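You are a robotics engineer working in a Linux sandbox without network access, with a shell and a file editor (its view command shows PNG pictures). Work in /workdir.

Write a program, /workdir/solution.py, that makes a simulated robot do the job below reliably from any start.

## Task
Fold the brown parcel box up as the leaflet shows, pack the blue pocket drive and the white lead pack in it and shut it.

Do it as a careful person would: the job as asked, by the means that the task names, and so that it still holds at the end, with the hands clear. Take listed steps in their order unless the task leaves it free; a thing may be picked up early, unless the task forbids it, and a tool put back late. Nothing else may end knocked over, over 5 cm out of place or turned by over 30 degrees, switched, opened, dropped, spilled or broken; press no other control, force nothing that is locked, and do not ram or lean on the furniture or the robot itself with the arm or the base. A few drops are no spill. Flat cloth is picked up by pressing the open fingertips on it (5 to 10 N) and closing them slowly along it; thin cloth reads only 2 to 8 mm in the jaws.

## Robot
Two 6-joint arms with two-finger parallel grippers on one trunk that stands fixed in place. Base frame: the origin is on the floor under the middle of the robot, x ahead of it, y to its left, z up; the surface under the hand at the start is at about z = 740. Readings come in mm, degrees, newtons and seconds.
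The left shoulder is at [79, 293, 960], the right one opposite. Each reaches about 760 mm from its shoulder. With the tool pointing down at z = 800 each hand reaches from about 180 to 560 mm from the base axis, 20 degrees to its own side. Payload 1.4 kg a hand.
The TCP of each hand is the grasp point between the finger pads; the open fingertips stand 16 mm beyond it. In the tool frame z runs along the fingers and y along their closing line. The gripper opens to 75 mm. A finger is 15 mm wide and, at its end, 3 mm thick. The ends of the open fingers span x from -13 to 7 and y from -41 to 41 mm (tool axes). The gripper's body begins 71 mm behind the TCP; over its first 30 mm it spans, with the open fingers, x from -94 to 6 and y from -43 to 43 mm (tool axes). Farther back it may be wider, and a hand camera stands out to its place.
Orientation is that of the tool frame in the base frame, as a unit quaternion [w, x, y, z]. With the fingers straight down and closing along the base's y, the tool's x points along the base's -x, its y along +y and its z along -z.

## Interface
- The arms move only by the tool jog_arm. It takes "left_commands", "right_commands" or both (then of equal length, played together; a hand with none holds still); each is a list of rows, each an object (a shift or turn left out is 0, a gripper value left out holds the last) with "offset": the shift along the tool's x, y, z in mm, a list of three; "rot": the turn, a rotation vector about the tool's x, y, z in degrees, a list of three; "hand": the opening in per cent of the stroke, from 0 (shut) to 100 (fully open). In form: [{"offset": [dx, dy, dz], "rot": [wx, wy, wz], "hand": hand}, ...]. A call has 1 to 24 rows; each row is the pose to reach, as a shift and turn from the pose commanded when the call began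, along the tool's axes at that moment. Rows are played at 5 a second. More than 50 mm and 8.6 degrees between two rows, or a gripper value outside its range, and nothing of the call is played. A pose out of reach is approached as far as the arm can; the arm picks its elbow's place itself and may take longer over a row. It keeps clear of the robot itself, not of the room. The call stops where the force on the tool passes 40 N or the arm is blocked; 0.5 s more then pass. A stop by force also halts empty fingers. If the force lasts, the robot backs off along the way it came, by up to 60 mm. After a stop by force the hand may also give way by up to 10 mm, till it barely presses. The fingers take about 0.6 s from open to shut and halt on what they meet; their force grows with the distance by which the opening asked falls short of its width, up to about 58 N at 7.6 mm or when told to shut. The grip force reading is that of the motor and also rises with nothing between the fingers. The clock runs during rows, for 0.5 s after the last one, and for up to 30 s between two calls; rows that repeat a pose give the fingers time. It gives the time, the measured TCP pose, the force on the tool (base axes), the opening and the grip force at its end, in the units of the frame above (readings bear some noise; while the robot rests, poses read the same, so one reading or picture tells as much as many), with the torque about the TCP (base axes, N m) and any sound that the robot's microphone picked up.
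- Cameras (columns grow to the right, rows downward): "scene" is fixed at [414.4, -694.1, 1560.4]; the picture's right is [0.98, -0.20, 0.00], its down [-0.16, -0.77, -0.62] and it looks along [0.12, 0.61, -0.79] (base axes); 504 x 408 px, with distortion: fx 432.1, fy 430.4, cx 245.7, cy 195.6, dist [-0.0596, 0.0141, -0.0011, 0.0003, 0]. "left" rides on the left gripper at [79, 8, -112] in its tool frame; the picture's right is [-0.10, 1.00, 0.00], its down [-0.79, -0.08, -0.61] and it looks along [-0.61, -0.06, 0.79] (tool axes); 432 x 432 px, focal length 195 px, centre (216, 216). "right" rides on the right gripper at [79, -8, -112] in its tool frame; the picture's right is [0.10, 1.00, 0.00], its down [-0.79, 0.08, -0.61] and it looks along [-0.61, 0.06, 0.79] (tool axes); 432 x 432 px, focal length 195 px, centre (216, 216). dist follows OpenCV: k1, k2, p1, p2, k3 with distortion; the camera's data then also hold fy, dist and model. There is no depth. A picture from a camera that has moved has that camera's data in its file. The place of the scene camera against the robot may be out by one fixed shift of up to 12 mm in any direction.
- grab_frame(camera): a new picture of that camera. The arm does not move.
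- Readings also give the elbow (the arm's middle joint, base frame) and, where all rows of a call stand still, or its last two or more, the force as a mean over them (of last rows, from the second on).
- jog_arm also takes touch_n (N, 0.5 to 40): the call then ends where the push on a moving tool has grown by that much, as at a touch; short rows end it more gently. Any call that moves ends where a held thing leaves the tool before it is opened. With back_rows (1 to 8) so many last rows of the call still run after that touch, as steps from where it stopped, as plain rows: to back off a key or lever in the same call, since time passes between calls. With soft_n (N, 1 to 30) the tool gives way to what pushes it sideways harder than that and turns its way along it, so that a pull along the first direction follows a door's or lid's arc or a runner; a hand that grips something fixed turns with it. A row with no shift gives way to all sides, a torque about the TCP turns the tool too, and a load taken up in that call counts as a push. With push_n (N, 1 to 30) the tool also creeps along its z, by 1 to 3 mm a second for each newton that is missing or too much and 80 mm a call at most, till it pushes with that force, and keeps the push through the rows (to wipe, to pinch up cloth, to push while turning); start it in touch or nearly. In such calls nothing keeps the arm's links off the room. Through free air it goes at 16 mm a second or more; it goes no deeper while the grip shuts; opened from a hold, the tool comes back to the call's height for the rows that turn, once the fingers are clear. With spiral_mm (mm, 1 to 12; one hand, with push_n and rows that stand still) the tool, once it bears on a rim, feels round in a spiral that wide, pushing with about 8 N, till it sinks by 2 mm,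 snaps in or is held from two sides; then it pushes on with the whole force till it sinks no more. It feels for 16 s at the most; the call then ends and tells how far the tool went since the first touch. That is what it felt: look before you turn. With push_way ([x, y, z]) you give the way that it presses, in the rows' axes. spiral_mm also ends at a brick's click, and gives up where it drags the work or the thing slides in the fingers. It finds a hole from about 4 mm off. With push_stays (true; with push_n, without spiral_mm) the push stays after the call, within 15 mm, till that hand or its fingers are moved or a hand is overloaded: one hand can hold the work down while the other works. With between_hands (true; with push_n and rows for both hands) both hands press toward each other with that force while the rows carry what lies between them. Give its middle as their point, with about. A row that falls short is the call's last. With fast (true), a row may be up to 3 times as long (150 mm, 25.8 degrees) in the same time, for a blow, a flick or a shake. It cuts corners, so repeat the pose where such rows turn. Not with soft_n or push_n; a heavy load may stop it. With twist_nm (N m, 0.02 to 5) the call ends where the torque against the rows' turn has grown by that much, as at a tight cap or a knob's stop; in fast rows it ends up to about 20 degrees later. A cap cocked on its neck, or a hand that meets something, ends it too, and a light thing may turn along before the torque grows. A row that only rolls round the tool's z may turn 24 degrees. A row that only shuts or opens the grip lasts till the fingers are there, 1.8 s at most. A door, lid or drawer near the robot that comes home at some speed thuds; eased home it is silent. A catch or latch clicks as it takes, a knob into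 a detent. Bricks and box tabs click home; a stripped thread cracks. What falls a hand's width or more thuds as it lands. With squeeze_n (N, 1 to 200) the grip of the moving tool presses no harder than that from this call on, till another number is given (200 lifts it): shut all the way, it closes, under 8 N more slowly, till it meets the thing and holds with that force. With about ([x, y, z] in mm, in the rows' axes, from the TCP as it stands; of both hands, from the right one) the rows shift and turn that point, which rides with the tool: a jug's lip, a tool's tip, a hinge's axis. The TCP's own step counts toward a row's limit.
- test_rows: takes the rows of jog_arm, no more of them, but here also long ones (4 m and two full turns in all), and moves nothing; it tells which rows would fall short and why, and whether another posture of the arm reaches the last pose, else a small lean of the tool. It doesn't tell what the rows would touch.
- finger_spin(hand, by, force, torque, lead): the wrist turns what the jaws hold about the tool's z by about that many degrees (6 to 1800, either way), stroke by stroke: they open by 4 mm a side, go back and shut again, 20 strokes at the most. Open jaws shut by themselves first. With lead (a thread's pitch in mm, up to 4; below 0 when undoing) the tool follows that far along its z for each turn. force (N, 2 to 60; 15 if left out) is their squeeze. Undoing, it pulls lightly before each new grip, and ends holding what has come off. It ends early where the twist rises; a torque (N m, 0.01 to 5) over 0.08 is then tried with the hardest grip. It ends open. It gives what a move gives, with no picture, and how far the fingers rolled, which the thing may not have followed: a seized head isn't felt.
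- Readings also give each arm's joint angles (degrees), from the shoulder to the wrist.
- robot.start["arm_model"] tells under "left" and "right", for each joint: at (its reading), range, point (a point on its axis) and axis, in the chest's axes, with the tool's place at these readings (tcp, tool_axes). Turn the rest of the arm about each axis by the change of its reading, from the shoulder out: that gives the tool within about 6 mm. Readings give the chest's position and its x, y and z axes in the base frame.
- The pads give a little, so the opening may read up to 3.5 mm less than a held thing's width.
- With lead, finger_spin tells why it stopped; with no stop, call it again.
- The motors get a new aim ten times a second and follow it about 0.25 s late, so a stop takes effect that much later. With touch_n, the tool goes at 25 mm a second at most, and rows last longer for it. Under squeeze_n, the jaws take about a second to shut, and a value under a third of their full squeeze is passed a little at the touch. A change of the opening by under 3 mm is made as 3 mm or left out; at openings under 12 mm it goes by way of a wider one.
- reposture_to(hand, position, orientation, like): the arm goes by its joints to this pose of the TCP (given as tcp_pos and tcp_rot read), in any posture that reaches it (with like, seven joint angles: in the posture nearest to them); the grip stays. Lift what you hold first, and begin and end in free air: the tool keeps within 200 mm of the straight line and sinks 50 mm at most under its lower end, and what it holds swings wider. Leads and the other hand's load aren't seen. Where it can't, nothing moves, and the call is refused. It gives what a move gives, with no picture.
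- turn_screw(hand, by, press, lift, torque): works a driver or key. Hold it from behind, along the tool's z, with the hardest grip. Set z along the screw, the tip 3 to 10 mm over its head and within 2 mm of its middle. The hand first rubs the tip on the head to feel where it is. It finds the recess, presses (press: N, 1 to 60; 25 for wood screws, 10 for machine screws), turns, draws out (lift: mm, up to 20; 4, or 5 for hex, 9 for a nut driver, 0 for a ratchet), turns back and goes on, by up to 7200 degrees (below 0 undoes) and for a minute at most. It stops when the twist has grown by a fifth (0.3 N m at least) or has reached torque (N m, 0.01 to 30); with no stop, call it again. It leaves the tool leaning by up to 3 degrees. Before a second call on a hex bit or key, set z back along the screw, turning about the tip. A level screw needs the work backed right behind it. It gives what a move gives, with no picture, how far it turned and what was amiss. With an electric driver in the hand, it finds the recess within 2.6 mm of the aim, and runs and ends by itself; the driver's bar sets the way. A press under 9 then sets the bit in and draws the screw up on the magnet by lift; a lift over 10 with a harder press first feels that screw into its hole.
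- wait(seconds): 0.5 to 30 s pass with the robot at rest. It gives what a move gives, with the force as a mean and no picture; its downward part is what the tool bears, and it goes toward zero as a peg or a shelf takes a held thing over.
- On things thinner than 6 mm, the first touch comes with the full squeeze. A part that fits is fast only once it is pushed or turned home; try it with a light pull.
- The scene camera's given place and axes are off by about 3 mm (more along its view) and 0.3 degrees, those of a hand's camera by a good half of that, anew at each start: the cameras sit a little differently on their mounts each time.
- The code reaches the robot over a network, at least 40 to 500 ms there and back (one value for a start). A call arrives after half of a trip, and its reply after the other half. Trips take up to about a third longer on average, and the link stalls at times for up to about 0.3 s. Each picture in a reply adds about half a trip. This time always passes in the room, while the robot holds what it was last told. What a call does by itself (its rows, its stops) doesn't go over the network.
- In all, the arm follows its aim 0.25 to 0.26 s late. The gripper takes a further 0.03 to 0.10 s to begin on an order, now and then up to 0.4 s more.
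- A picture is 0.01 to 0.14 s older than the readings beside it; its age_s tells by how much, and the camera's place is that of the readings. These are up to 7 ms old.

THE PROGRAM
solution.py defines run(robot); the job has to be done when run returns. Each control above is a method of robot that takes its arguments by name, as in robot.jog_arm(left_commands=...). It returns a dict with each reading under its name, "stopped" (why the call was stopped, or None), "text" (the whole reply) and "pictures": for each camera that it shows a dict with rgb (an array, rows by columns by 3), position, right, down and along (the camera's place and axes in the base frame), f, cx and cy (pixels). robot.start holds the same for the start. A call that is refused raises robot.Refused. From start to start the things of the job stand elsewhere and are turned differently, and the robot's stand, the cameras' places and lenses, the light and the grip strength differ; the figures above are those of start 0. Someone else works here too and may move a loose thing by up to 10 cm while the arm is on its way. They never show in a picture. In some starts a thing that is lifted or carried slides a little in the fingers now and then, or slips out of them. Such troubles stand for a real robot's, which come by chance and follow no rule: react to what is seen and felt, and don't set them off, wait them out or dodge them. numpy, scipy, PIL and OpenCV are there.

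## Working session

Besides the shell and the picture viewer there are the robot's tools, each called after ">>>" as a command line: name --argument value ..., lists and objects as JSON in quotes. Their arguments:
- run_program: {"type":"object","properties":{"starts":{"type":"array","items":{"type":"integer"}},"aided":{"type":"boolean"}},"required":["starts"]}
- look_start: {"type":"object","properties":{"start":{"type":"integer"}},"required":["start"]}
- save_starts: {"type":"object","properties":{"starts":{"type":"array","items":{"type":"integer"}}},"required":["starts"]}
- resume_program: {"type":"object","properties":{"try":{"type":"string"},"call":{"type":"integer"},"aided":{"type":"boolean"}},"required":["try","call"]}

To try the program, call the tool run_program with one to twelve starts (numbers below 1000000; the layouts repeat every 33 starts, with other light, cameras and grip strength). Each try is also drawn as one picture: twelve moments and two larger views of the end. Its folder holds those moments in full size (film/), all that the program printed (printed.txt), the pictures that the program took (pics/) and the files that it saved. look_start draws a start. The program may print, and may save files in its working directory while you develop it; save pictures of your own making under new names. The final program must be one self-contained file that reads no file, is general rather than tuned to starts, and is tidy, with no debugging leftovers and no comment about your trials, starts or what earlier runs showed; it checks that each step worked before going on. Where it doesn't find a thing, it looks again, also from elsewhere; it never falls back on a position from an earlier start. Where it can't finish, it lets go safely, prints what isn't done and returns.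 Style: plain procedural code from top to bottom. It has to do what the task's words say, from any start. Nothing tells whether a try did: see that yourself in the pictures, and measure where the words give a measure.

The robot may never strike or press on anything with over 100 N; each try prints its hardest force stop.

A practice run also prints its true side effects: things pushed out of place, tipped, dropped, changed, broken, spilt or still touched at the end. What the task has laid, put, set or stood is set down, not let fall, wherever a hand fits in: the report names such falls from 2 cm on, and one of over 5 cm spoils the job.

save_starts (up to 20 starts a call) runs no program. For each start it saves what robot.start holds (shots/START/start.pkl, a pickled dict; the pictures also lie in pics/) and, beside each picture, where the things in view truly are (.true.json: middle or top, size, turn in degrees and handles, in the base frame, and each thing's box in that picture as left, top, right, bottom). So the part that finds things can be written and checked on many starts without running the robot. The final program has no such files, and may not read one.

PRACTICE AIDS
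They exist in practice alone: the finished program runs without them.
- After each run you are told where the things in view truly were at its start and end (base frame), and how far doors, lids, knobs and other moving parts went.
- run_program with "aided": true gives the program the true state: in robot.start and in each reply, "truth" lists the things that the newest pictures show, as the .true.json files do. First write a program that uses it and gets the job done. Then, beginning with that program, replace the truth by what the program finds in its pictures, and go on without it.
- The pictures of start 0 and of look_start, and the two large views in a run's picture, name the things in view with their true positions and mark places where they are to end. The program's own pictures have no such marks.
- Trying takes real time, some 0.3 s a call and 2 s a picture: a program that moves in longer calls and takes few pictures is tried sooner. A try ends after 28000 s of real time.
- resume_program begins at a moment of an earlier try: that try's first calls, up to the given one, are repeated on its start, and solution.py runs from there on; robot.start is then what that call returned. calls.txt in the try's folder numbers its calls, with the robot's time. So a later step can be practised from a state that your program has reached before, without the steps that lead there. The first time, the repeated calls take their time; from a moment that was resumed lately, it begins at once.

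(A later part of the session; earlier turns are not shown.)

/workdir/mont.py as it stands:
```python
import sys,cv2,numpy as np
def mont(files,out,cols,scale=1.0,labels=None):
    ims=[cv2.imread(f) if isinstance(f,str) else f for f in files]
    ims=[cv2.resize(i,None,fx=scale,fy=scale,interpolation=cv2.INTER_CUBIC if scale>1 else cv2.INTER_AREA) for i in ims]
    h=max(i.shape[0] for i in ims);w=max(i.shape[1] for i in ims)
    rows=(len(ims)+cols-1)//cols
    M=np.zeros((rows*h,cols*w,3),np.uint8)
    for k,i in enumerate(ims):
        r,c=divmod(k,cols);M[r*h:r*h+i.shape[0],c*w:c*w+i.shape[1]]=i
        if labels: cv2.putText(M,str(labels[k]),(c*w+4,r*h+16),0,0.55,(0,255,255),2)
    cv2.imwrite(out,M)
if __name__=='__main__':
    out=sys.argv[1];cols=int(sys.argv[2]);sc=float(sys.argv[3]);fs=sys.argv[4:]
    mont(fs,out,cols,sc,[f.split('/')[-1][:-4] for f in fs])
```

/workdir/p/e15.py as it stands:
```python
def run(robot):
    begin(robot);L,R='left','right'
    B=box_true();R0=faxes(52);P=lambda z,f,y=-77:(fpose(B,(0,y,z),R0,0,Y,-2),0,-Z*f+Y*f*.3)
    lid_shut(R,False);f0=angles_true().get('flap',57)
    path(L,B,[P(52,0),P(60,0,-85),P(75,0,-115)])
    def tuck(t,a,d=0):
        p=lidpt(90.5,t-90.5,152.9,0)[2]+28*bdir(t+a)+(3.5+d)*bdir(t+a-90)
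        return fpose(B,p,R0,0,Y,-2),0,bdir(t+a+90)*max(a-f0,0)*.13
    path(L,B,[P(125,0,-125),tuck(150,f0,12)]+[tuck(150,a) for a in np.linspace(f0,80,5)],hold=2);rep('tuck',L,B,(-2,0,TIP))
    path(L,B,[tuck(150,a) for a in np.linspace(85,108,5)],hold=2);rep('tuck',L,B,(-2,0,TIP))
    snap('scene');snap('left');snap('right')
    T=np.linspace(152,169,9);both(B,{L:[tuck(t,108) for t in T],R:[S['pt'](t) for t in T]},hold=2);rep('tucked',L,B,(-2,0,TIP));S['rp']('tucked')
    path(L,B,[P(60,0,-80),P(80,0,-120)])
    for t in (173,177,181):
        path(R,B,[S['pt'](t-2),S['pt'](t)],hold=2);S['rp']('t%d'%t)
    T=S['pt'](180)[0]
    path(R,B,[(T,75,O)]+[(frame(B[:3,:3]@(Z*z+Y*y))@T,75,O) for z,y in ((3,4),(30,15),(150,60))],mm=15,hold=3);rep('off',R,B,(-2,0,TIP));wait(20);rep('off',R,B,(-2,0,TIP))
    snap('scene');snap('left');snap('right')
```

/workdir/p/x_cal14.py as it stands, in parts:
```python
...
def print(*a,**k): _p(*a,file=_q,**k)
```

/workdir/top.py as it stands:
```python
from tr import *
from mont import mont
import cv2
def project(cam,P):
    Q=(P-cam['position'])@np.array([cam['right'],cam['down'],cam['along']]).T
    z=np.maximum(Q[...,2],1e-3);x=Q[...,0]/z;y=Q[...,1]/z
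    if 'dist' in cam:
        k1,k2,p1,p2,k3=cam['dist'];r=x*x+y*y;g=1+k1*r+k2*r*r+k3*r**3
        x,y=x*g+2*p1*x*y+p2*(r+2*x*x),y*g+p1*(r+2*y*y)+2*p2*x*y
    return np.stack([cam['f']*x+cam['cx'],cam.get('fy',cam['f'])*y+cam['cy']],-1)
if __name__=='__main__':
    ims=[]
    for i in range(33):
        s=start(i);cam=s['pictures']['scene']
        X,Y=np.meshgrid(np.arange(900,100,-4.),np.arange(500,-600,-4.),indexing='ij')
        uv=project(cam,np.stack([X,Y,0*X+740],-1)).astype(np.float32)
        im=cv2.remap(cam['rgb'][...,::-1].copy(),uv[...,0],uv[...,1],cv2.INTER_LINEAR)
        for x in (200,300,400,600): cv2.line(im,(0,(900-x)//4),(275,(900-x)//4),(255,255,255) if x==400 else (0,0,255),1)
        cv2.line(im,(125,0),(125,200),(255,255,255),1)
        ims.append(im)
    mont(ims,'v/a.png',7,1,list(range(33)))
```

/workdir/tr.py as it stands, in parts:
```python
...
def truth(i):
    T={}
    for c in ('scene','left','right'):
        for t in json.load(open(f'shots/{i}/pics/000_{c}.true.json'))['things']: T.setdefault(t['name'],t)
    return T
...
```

View /workdir/v/a.png

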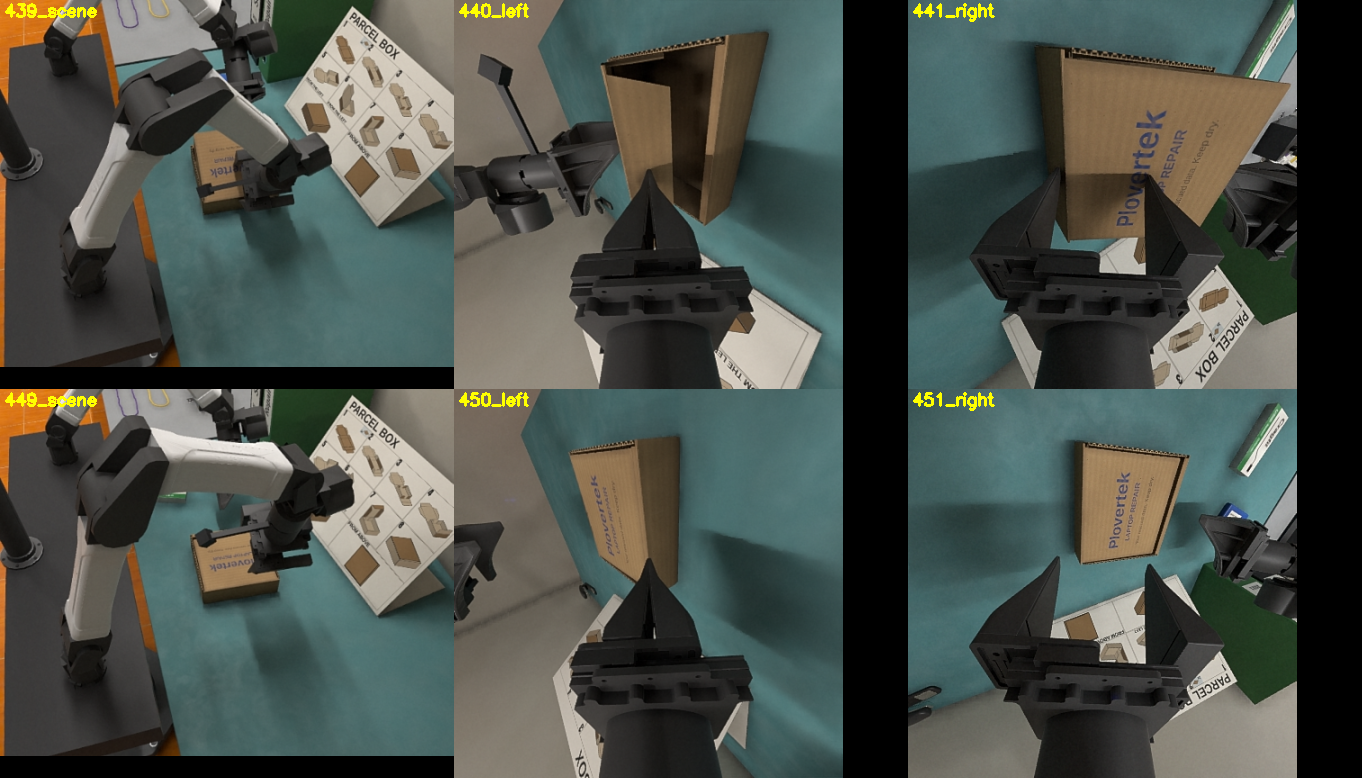

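```bash
cd /workdir
cat cal1.py cal4.py p/e1.py tr.py
```

```text
import sys,pickle,cv2,numpy as np
for f in ('a_motion','b_model'): exec(open(f'p/{f}.py').read())
from mont import mont
OWN,PTS,NRM=edge_samples(4.)
NAMES=list(PANELS)
def silhouette(pic,V,frames):
    "V: box->camera. returns sample idx, local pts, uv, normal"
    F=np.array([frames[n] for n in NAMES])[OWN]
    tf=lambda P:np.einsum('nij,nj->ni',F[:,:3,:3],P)+F[:,:3,3]
    px=lambda P:pixels(pic,at(V,tf(P)))
    uv=px(PTS);t=px(PTS+np.cross(Z,NRM))-uv;n=np.stack([t[:,1],-t[:,0]],1);n/=np.linalg.norm(n,axis=1)[:,None]+1e-9
    n*=np.sign(((px(PTS+NRM)-uv)*n).sum(1))[:,None]
    face=np.sign(((px(PTS+Z)-uv)*n).sum(1))
    P=PTS+face[:,None]*Z*CARD/2
    uv=px(P);eye=inv(V)[:3,3];W=tf(P);C=at(V,W)
    outc=C+np.column_stack([n,0*face])*(C[:,2:]/pic['f'])*2.5
    ok=(C[:,2]>20)&np.isinf(first_hit(eye,at(inv(V),outc),frames))&(uv>6).all(1)&(uv<np.array(pic['rgb'].shape[1::-1])-7).all(1)
    return np.nonzero(ok)[0],P[ok],uv[ok],n[ok]
def find(pic,uv,n,rng):
    im=pic['rgb'].astype(np.float32)
    s=np.arange(-rng-3,rng+3.01,.5)
    prof=sample(im,uv[:,None]+s[None,:,None]*n[:,None])
    c=(prof[...,0]-prof[...,1])/(prof.sum(-1)+20)*3
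    ins=(c[:,:-12]+c[:,1:-11]+c[:,2:-10])/3;outs=(c[:,12:]+c[:,11:-1]+c[:,10:-2])/3
    g=(c[:,4:-8]-c[:,8:-4])
    sc=np.where((ins>.1)&(ins<.45)&(outs<-.12),g*(1-.3*np.abs(s[6:-6])/rng),0)
    k=sc.argmax(1);i=np.arange(len(k));ok=sc[i,k]>.05
    lin=prof[...,0]-prof[...,1]
    w=np.stack([lin[i,k+j] for j in range(13)],1)
    a=w[:,:3].mean(1);b=w[:,-3:].mean(1)
    fr=np.clip((w-b[:,None])/(a-b+1e-6)[:,None],0,1).sum(1)
    d=s[k]+(fr-.5)*.5
    return d,ok
def fit(pic,V0,frames,wr=1/5.,wt=1/15.):
    x=np.zeros(6)
    mk=lambda x:frame(x[3:],turn(x[:3],1))@V0
    for rng in (25,16,10,6,3,3):
        V=mk(x);idx,P,uv,n=silhouette(pic,V,frames);d,ok=find(pic,uv,n,rng)
        W=P[ok]+Z*1.5;tg=(uv+d[:,None]*n)[ok];n=n[ok]
        res=lambda x:np.concatenate([((pixels(pic,at(mk(x),W))-tg)*n).sum(1),x[:3]*wr,x[3:]*wt])
        r=least_squares(res,x,loss='cauchy',f_scale=max(rng/6,.6));x=r.x
    return mk(x),r,idx[ok],P[ok],tg,n
if __name__=='__main__':
  out=[]
  for run in sys.argv[1:]:
    L=pickle.load(open(run+'/log.pkl','rb'))
    t=[t for t in L[0]['last']['truth'] if t['name']=='brown parcel box'][0]
    B=frame([*t['centre'][:2],740],turn(Z,t['yaw']));fr=panel_frames({});ims=[]
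    for e in L:
        pic=e['pic'];C=camera_pose(pic);V,r,idx,P,tg,n=fit(pic,inv(C)@B,fr)
        Ct=B@inv(V);h=e['cam'];T=read_pose(e['last'],h);Tt=Ct@inv(C)@T
        cov=np.linalg.inv(r.jac.T@r.jac)*.25
        rms=np.sqrt(np.mean(np.minimum(r.fun[:-6]**2,4)))
        print(h[0],len(idx),'rms %.2f'%rms,'dp',(Tt[:3,3]-T[:3,3]).round(1),'dr',turn_vector(Tt[:3,:3]@T[:3,:3].T).round(1),'cmd',(T[:3,3]-e['cmd'][h][:3,3]).round(1),round(apart(T,e['cmd'][h])[1],1))
        out.append(dict(run=run,h=h,V=V,B=B,C=C,T=T,Tt=Tt,q=read_joints(e['last'],h),cov=cov,idx=idx,P=P,tg=tg,n=n,rms=rms,cmd=e['cmd'][h],pic=pic,last=e['last']))
  pickle.dump(out,open('cal.pkl','wb'))
import sys,pickle,cv2,numpy as np
for f in ('a_motion','b_model'): exec(open(f'p/{f}.py').read())
np.set_printoptions(suppress=True,linewidth=200,precision=2)
D=pickle.load(open('cal.pkl','rb'))
for g in sorted({(d['run'],d['h']) for d in D}):
    G=[d for d in D if (d['run'],d['h'])==g]
    for d in G:
        w,U=np.linalg.eigh(d['cov']+np.diag([.1**2]*3+[.5**2]*3));d['W']=(U/np.sqrt(w)).T
    def res(x):
        r=[]
        for d in G:
            C=true_pose(d['h'],d['T'],x)@inv(d['T'])@d['C']@frame(x[14:17],turn(x[11:14],1));E=inv(C)@d['B']@inv(d['V'])
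            r.append(d['W']@np.r_[turn_vector(E[:3,:3]),E[:3,3]])
        return np.r_[np.concatenate(r),(x-ARM_MEAN)/ARM_SPREAD]
    r=least_squares(res,ARM_MEAN,loss='soft_l1',f_scale=2,x_scale=ARM_SPREAD);print(g,round(r.cost),r.x.round(2).tolist())
def run(robot):
    begin(robot);B=box_true();rng=np.random.default_rng(int(B[0,3]))
    home=dict(S['cmd'])
    for h in HANDS:
        o='right' if h=='left' else 'left'
        go(o,frame([250,420*SIDE[o],950],turn(Z,20*SIDE[o])@tool_axes(-Z,-X)))
        k=0
        while k<22:
            p=at(B,[rng.uniform(-110,110),rng.uniform(-120,200),rng.uniform(50,130)])
            a=rng.uniform(0,360)
            R=turn([np.cos(np.radians(a)),np.sin(np.radians(a)),0],rng.uniform(0,40))@turn(Z,rng.uniform(-150,150))@tool_axes(-Z,-X)
            T=frame(p,R);q,m=joints_for(h,T)
            cam=at(T,[79,0,-112]);look=cam+ (R@[-.2,0,1])*(cam[2]-740)/-(R@[-.2,0,1])[2]
            lb=at(inv(B),look)
            if m<8 or cam[2]<830 or abs(lb[0])>100 or not -130<lb[1]<250 or at(T,WRIST_IN_TOOL)[0]>500 or p[0]<300 or abs(q[0])>65: continue
            path=jline(h,S['cmd'][h],T)
            if min(P[2,3] for P in path)<780: continue
            go(h,T,grip=100 if k%2 else 0);snap(h);k+=1
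    dump()
import json,pickle,numpy as np
def truth(i):
    T={}
    for c in ('scene','left','right'):
        for t in json.load(open(f'shots/{i}/pics/000_{c}.true.json'))['things']: T.setdefault(t['name'],t)
    return T
def start(i): return pickle.load(open(f'shots/{i}/start.pkl','rb'))
if __name__=='__main__':
  names=set()
  for i in range(33):
    T=truth(i);s=start(i);names|=set(T)
    b=T['brown parcel box'];d=T.get('blue pocket drive',{});w=T.get('white lead pack',{})
    print(i,b['centre'],b['size'],b['yaw'],T.get('brown parcel box inside',{}).get('size'),'|',d.get('centre'),d.get('size'),d.get('yaw'),'|',w.get('centre'),w.get('size'),w.get('yaw'),'|',s['chest position'],np.round(s['pictures']['scene']['position']),s['pictures']['scene']['f'])
  print(names)
```

```bash
cd /workdir && python3 tr.py | cut -c1-170 | tail -1; cat top2.py; python3 - <<'E'
from tr import *
for i in range(33):
    T=truth(i);b=T['brown parcel box']
    f=lambda n:(tuple(int(v) for v in T[n]['centre'][:2]),int(T[n]['yaw'])) if n in T else None
    print(i,f('brown parcel box'),b['centre'][2],'D',f('blue pocket drive'),'P',f('white lead pack'),'L',f('leaflet'),[ (n[:8],f(n)[0]) for n in T if not n.startswith(('brown','blue pocket','white lead','leaflet'))])
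E
```

```text
{'brown parcel box left lid wing', 'brown parcel box left back ear', 'brown parcel box front wall', 'brown parcel box right lid wing', 'brown parcel box left front ear', 
from top import *
ims=[]
for i in range(33):
    s=start(i);cam=s['pictures']['scene']
    X,Y=np.meshgrid(np.arange(900,100,-4.),np.arange(500,-800,-4.),indexing='ij')
    uv=project(cam,np.stack([X,Y,0*X+740],-1)).astype(np.float32)
    im=cv2.remap(cam['rgb'][...,::-1].copy(),uv[...,0],uv[...,1],cv2.INTER_LINEAR)
    for x in (200,400,600): cv2.line(im,(0,(900-x)//4),(325,(900-x)//4),(255,255,255) if x==400 else (0,0,255),1)
    for y in (300,0,-300): cv2.line(im,((500-y)//4,0),((500-y)//4,200),(255,255,255) if y==0 else (0,0,255),1)
    ims.append(im)
mont(ims,'v/a.png',6,1,list(range(33)))
0 ((527, -114), 167) 741.0 D ((673, 95), -155) P ((490, 202), -130) L None []
1 ((473, -213), 170) 741.0 D ((705, 28), -50) P ((517, 82), 52) L None []
2 ((328, -24), -169) 741.0 D ((448, 198), -48) P ((317, 272), 179) L None []
3 ((530, -216), 19) 741.0 D ((510, 257), -13) P ((362, 261), 112) L None []
4 ((347, -66), -164) 741.0 D ((453, 267), -146) P ((325, 302), -8) L None []
5 ((442, -165), 154) 741.0 D ((371, 81), -137) P ((378, 275), 163) L None []
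6 ((520, -166), 171) 741.0 D ((534, 242), 31) P ((428, 55), -154) L None []
7 ((483, -44), -172) 741.0 D ((561, 262), -153) P ((374, 235), -160) L None []
8 ((466, -115), -4) 741.0 D ((597, 238), -138) P ((364, 299), -27) L None []
9 ((359, -65), 160) 741.0 D ((517, 286), 154) P ((339, 220), 83) L None []
10 ((363, -204), -156) 741.0 D ((548, 67), -38) P ((427, 190), -90) L None []
11 ((446, -127), 169) 741.0 D ((652, 154), -128) P ((486, 143), -146) L None []
12 ((481, -172), -180) 741.0 D ((595, 264), -133) P ((401, 112), 152) L None []
13 ((508, -79), 150) 741.0 D ((599, 201), 130) P ((467, 229), 126) L None []
14 ((457, -95), -170) 741.0 D ((451, 251), 68) P ((299, 215), -19) L None []
15 ((451, -101), 128) 741.0 D ((459, 199), -170) P ((337, 193), 135) L None []
16 ((525, -115), 171) 741.0 D ((685, 164), -99) P ((571, 231), 82) L None []
17 ((504, -128), -156) 741.0 D ((554, 176), 101) P ((464, 203), -100) L None []
18 ((501, -174), 179) 741.0 D ((547, 110), -161) P ((339, 83), -26) L None []
19 ((395, 33), 153) 741.0 D ((544, 285), -98) P ((310, 284), 73) L None []
20 ((347, -20), -170) 741.0 D ((370, 213), 14) P ((261, 299), 100) L None []
21 ((362, -195), -169) 741.0 D ((573, 36), -12) P ((435, 114), 129) L None []
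22 ((479, -118), -150) 741.0 D ((664, 227), -12) P ((643, 78), -112) L None []
23 ((448, -139), 173) 741.0 D ((579, 123), -97) P ((355, 197), 89) L None []
24 ((478, -90), 146) 741.0 D ((496, 194), -133) P ((371, 123), -102) L None []
25 ((512, -196), 180) 741.0 D ((536, 103), 95) P ((426, 194), -101) L None []
26 ((415, -285), 168) 741.0 D ((585, -8), 94) P ((449, -2), 145) L None []
27 ((493, -227), 173) 741.0 D ((614, 74), -64) P ((349, 182), 155) L None []
28 ((466, -33), -157) 741.0 D ((509, 269), -119) P ((373, 348), 14) L None []
29 ((457, -164), -152) 741.0 D ((488, 108), -31) P ((350, 128), 21) L None []
30 ((364, -170), 172) 741.0 D ((512, 75), -79) P ((417, 129), 95) L None []
31 ((442, -123), -147) 741.0 D ((456, 182), 124) P ((342, 141), -100) L None []
32 ((420, -70), 153) 741.0 D ((506, 234), 83) P ((402, 276), -105) L None []
```

```bash
cd /workdir; ls; ls p; wc -l p/*.py
```

```text
__pycache__
b.sh
bd.sh
cal.pkl
cal1.py
cal2.py
cal3.py
cal4.py
chk.py
dry.py
geo.py
kin.py
last.sh
leaf.py
mont.py
o.sh
o2.sh
ov.py
p
pics
res.py
rs.sh
runs
shape.py
shots
solution.py
start0
tmpl.py
top.py
top2.py
tr.py
v
z1.py
z2.py
a_motion.py
b_model.py
e1.py
e10.py
e11.py
e12.py
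e13.py
e14.py
e15.py
e2.py
e3.py
e4.py
e5.py
e6.py
e7.py
e8.py
e9.py
x_cal14.py
x_dev.py
x_end.py
x_front.py
x_lid.py
x_prim.py
x_res.py
x_two.py
  155 p/a_motion.py
  114 p/b_model.py
   19 p/e1.py
   15 p/e10.py
   13 p/e11.py
   11 p/e12.py
   10 p/e13.py
   20 p/e14.py
   18 p/e15.py
   25 p/e2.py
   36 p/e3.py
   12 p/e4.py
   19 p/e5.py
   10 p/e6.py
    7 p/e7.py
   12 p/e8.py
    4 p/e9.py
   29 p/x_cal14.py
   78 p/x_dev.py
    6 p/x_end.py
   46 p/x_front.py
   67 p/x_lid.py
   64 p/x_prim.py
    1 p/x_res.py
   65 p/x_two.py
  856 total
```

```bash
cd /workdir; cat p/a_motion.py p/b_model.py
```

```text
import numpy as np
import cv2
from scipy.spatial.transform import Rotation
from scipy.optimize import least_squares

X, Y, Z = np.eye(3)
HANDS = ('left', 'right')
SIDE = {'left': 1.0, 'right': -1.0}
TABLE = 740.0
TIP = 16.0


class Failed(Exception):
    """A step that could not be done."""


def turn(axis, degrees):
    return cv2.Rodrigues(np.radians(degrees) * np.asarray(axis, float))[0]


def turn_vector(R):
    return np.degrees(Rotation.from_matrix(R).as_rotvec())


def frame(p=(0, 0, 0), R=np.eye(3)):
    T = np.eye(4)
    T[:3, :3], T[:3, 3] = R, p
    return T


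def inv(T):
    return frame(-T[:3, :3].T @ T[:3, 3], T[:3, :3].T)


def at(T, points):
    return np.asarray(points, float) @ T[:3, :3].T + T[:3, 3]


def cross(a, b):
    return np.array([a[1] * b[2] - a[2] * b[1], a[2] * b[0] - a[0] * b[2], a[0] * b[1] - a[1] * b[0]])


def unit(v):
    return np.asarray(v, float) / np.linalg.norm(v)


def blend(A, B, t):
    R = A[:3, :3] @ turn(turn_vector(A[:3, :3].T @ B[:3, :3]), t)
    return frame(A[:3, 3] + t * (B[:3, 3] - A[:3, 3]), R)


def apart(A, B):
    return np.linalg.norm(A[:3, 3] - B[:3, 3]), np.linalg.norm(turn_vector(A[:3, :3].T @ B[:3, :3]))


UPPER, FORE, WRIST, FORE_BEND = 264.0, 252.2, 74.0, 103.77
WRIST_IN_TOOL = np.array([-44.0, 0.0, -166.3])
LOW = np.array([-140.0, -88.0, 20.0, -88.0, -88.0, -118.0])
HIGH = np.array([140.0, 118.0, 175.0, 88.0, 88.0, 118.0])


def chain(hand, q):
    """Points and axes of the six joints, and the tool's pose."""
    swing = turn(Z, q[0])
    out, across = swing[:, 0], swing[:, 1]
    rise = np.radians([90 - q[1], FORE_BEND - q[1] - q[2], 90 - q[1] - q[2] - q[3]])
    links = np.outer(np.cos(rise), out) + np.outer(np.sin(rise), Z)
    base = np.array([60.0, 300.0 * SIDE[hand], 960.0])
    shoulder = base + 20 * out
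    elbow = shoulder + UPPER * links[0]
    knuckle = elbow + FORE * links[1]
    wrist = knuckle + WRIST * links[2]
    B = np.column_stack([cross(across, links[2]), across, links[2]])
    R = B @ turn(X, q[4]) @ turn(Z, q[5])
    points = np.array([base, shoulder, elbow, knuckle, wrist, wrist])
    axes = np.array([Z, across, across, across, B[:, 0], R[:, 2]])
    return points, axes, frame(wrist - R @ WRIST_IN_TOOL, R)


def joints_for(hand, T):
    """Joint angles of a tool pose and their least distance from a limit (below 0: out of reach)."""
    R = T[:3, :3]
    wrist = at(T, WRIST_IN_TOOL) - [60.0, 300.0 * SIDE[hand], 960.0]
    swing = np.arctan2(wrist[1], wrist[0])
    out = np.array([np.cos(swing), np.sin(swing), 0.0])
    across = np.array([-out[1], out[0], 0.0])
    lean = np.clip(R[:, 2] @ across, -0.9999, 0.9999)
    link = unit(R[:, 2] - lean * across)
    hinge = cross(across, link)
    knuckle = wrist - WRIST * link
    r, h = knuckle @ out - 20, knuckle[2]
    d = np.hypot(r, h)
    reach = min(d, UPPER + FORE - 0.01)
    up = np.degrees(np.arctan2(h, r) + np.arccos(np.clip((UPPER**2 + reach**2 - FORE**2) / (2 * UPPER * reach), -1, 1)))
    bend = np.degrees(np.arccos(np.clip((reach**2 - UPPER**2 - FORE**2) / (2 * UPPER * FORE), -1, 1)))
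    pitch = (np.degrees(np.arctan2(link[2], link @ out)) + 270) % 360 - 270
    q1, q2 = 90 - up, bend + FORE_BEND - 90
    q = np.array([np.degrees(swing), q1, q2, 90 - q1 - q2 - pitch, -np.degrees(np.arcsin(lean)),
                  np.degrees(np.arctan2(-R[:, 1] @ hinge, R[:, 0] @ hinge))])
    return q, min((q - LOW).min(), (HIGH - q).min()) - (d - reach)


def read_pose(reply, hand):
    w, x, y, z = reply[hand + '_tcp_rot']
    return frame(reply[hand + '_tcp_pos'], Rotation.from_quat([x, y, z, w]).as_matrix())


def read_joints(reply, hand):
    j, s = reply[hand + '_joint angles'], SIDE[hand]
    return np.array([-s * j[0], j[1], j[3], j[4], s * (90 - j[5]), -s * j[6]])


def tool_axes(pointing, back):
    """Tool axes from the way the fingers point and the rough way of the camera's side."""
    z = unit(pointing)
    x = unit(np.asarray(back, float) - z * (z @ back))
    return np.column_stack([x, cross(z, x), z])


# What is fitted for each arm: joint offsets, shift and tilt of its mount, turn and shift of its camera.
ARM_MEAN = np.array([0, 0.5, 0, 0, 0, 0] + [0, 0, -2] + [0, -1.0] + [0, 0, 0] + [0, 0, 0], float)
ARM_SPREAD = np.array([1.5, 1, 1, 3, 3, 3] + [10, 6, 4] + [0.3, 0.4] + [0.2] * 3 + [1.5] * 3, float)
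SAG = np.array([0.03, 0.03, 0.06, 0.2, 0.38, 0.12])
GIVE = np.array([0.22, 0.19, 0.28, 4.4, 4.8, 4.6])
PLAY = np.array([0.0, 0.0, 0.0, 0.1, 0.12, 0.2])


def joint_errors(hand, q, fit):
    """True minus read joint angles: offsets, and sag and play under the arm's weight."""
    points, axes, T = chain(hand, q)
    centres = np.array([points[0], (points[1] + points[2]) / 2, (points[2] + points[3]) / 2,
                        (points[3] + points[4]) / 2, at(T, (-44, 0, -150)), at(T, (-35, 0, -85))])
    weights = np.triu(np.tile([0.0, 14.7, 9.8, 4.9, 3.9, 6.9], (6, 1)))
    lever = (weights @ centres - weights.sum(1)[:, None] * points) / 1000
    torque = lever[:, 0] * axes[:, 1] - lever[:, 1] * axes[:, 0]
    return fit[:6] + SAG * torque + PLAY * np.tanh(torque / 0.05)


def mount(hand, fit):
    base = np.array([60.0, 300.0 * SIDE[hand], 960.0])
    return frame(base + fit[6:9], turn((*fit[9:11], 0), 1)) @ frame(-base)


def true_pose(hand, read, fit):
    q = joints_for(hand, read)[0]
    return mount(hand, fit) @ chain(hand, q + joint_errors(hand, q, fit))[2]


def command_for(hand, wanted, fit, push=(0, 0, 0), where=(-3, 0, TIP)):
    """The pose to command for a true pose and a push at the fingertips, and its distance from the joints' limits."""
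    q, margin = joints_for(hand, inv(mount(hand, fit)) @ wanted)
    points, axes, T = chain(hand, q)
    torque = (np.cross(at(T, where) - points, push) * axes).sum(1) / 1000
    q = q - joint_errors(hand, q, fit) + GIVE * torque
    return chain(hand, q)[2], min((q - LOW).min(), (HIGH - q).min(), margin if q[2] < LOW[2] else 99)
# The blank in its own frame: x across, y from the front wall to the lid, z up from the card's mid-plane.
CARD = 3.0
HALF_X, HALF_Y, WALL, EAR_Y, LID_Y, FLAP_Y, WING_X = 84.0, 81.6, 49.0, 78.3, 130.6, 283.5, 79.4


def both_halves(half):
    return half + [(-x, y) for x, y in half[::-1]]


def list_panels():
    """name: (parent, point on the crease, crease axis, outline), parents first."""
    panels = {
        'base': (None, None, None, both_halves([(84, -81.6), (84, 81.6)])),
        'front': ('base', (0, -81.6), -X, both_halves([(84, -130.6), (84, -81.6)])),
        'top': ('front', (0, -130.6), -X, both_halves([(81, -137.3), (81, -130.6)])),
        'inner': ('top', (0, -137.3), -X, both_halves([(28.3, -184), (31.3, -187), (60.8, -187), (63.8, -184),
                                                       (78.1, -184), (81, -137.3)])),
        'back': ('base', (0, 81.6), X, both_halves([(84, 81.6), (84, 130.6)])),
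        'lid': ('back', (0, 130.6), X, both_halves([(79.4, 130.6), (79.4, 283.5)])),
        'flap': ('lid', (0, 283.5), X, both_halves([(75, 283.5), (62, 323.5)])),
    }
    for s, mark in ((1, '+'), (-1, '-')):
        shapes = {
            'side': ('base', (84, 0), -s * Y, [(84, -78.3), (133, -78.3), (133, 78.3), (84, 78.3)]),
            'fear': ('side' + mark, (0, -78.3), -X, [(87.4, -137.8), (120.5, -137.8), (131.1, -119.8),
                                                     (131.1, -78.3), (87.4, -78.3)]),
            'bear': ('side' + mark, (0, 78.3), X, [(87.4, 78.3), (131.1, 78.3), (131.1, 115.3), (120.8, 134.5),
                                                   (87.4, 134.5)]),
            'wing': ('lid', (79.4, 0), -s * Y, [(79.4, 137), (92, 141.6), (103.3, 152.7), (120, 179.5), (120, 261),
                                                (79.4, 277)]),
        }
        for name, (parent, point, axis, outline) in shapes.items():
            panels[name + mark] = (parent, (s * point[0], point[1]), axis, [(s * x, y) for x, y in outline[::s]])
    return panels


PANELS = list_panels()
SLOTS = [[(s * x, y) for x, y in [(28.4, -78.2), (28.4, -72.5), (63.6, -72.5), (63.6, -78.2)][::s]] for s in (1, -1)]


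def panel_frames(angles):
    """Each panel's frame in the box's frame, for crease angles in degrees (0 is flat)."""
    frames = {}
    for name, (parent, point, axis, _) in PANELS.items():
        if parent is None:
            frames[name] = frame((0, 0, CARD / 2))
        else:
            R, p = turn(axis, angles.get(name, 0.0)), np.array([*point, 0.0])
            frames[name] = frames[parent] @ frame(p - R @ p, R)
    return frames


def edge_samples(step):
    """Points along all cut edges and slots: panel number, point, outward normal."""
    owner, points, normals = [], [], []
    for k, (name, panel) in enumerate(PANELS.items()):
        for outline in [panel[3]] + (SLOTS if name == 'base' else []):
            corners = np.array([(x, y, 0.0) for x, y in outline])
            for a, b in zip(corners, np.roll(corners, -1, 0)):
                n = int(np.linalg.norm(b - a) / step + 0.3)
                for i in range(n):
                    owner.append(k)
                    points.append(a + (b - a) * (i + 0.5) / n)
                    normals.append(np.cross(unit(b - a), Z))
    return np.array(owner), np.array(points), np.array(normals)


def inside_outline(points, outline):
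    x, y = points[:, 0], points[:, 1]
    inside = np.zeros(len(points), bool)
    for (x0, y0), (x1, y1) in zip(outline, outline[1:] + outline[:1]):
        if y0 != y1:
            inside ^= ((y0 > y) != (y1 > y)) & (x < x0 + (y - y0) * (x1 - x0) / (y1 - y0))
    return inside


def first_hit(eye, points, frames):
    """How far along each ray from the eye (1 is at its point) the box is first met; inf where it is missed."""
    nearest = np.full(len(points), np.inf)
    for name, F in frames.items():
        back = inv(F)
        e, p = at(back, eye), at(back, points)
        slope = np.where(np.abs(p[:, 2] - e[2]) < 1e-9, 1e-9, p[:, 2] - e[2])
        for face in (-CARD / 2, CARD / 2):
            t = (face - e[2]) / slope
            hit = e + t[:, None] * (p - e)
            met = (t > 0) & inside_outline(hit, PANELS[name][3])
            if name == 'base':
                for slot in SLOTS:
                    met &= ~inside_outline(hit, slot)
            nearest = np.where(met, np.minimum(nearest, t), nearest)
    return nearest


def camera_pose(picture):
    u, _, vt = np.linalg.svd(np.column_stack([picture['right'], picture['down'], picture['along']]))
    return frame(picture['position'], u @ vt)


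def pixels(picture, points):
    """Pixel places of points given in the camera's frame."""
    depth = np.maximum(points[..., 2], 1.0)
    x, y = points[..., 0] / depth, points[..., 1] / depth
    if 'dist' in picture:
        k1, k2, p1, p2, k3 = picture['dist']
        r = np.minimum(x * x + y * y, 1.5)
        g = 1 + k1 * r + k2 * r**2 + k3 * r**3
        x, y = x * g + 2 * p1 * x * y + p2 * (r + 2 * x * x), y * g + p1 * (r + 2 * y * y) + 2 * p2 * x * y
    return np.stack([picture['f'] * x + picture['cx'], picture.get('fy', picture['f']) * y + picture['cy']], -1)


def sample(image, uv):
    uv = uv.astype(np.float32)
    return cv2.remap(image, uv[..., 0], uv[..., 1], cv2.INTER_LINEAR, borderMode=cv2.BORDER_CONSTANT)
```

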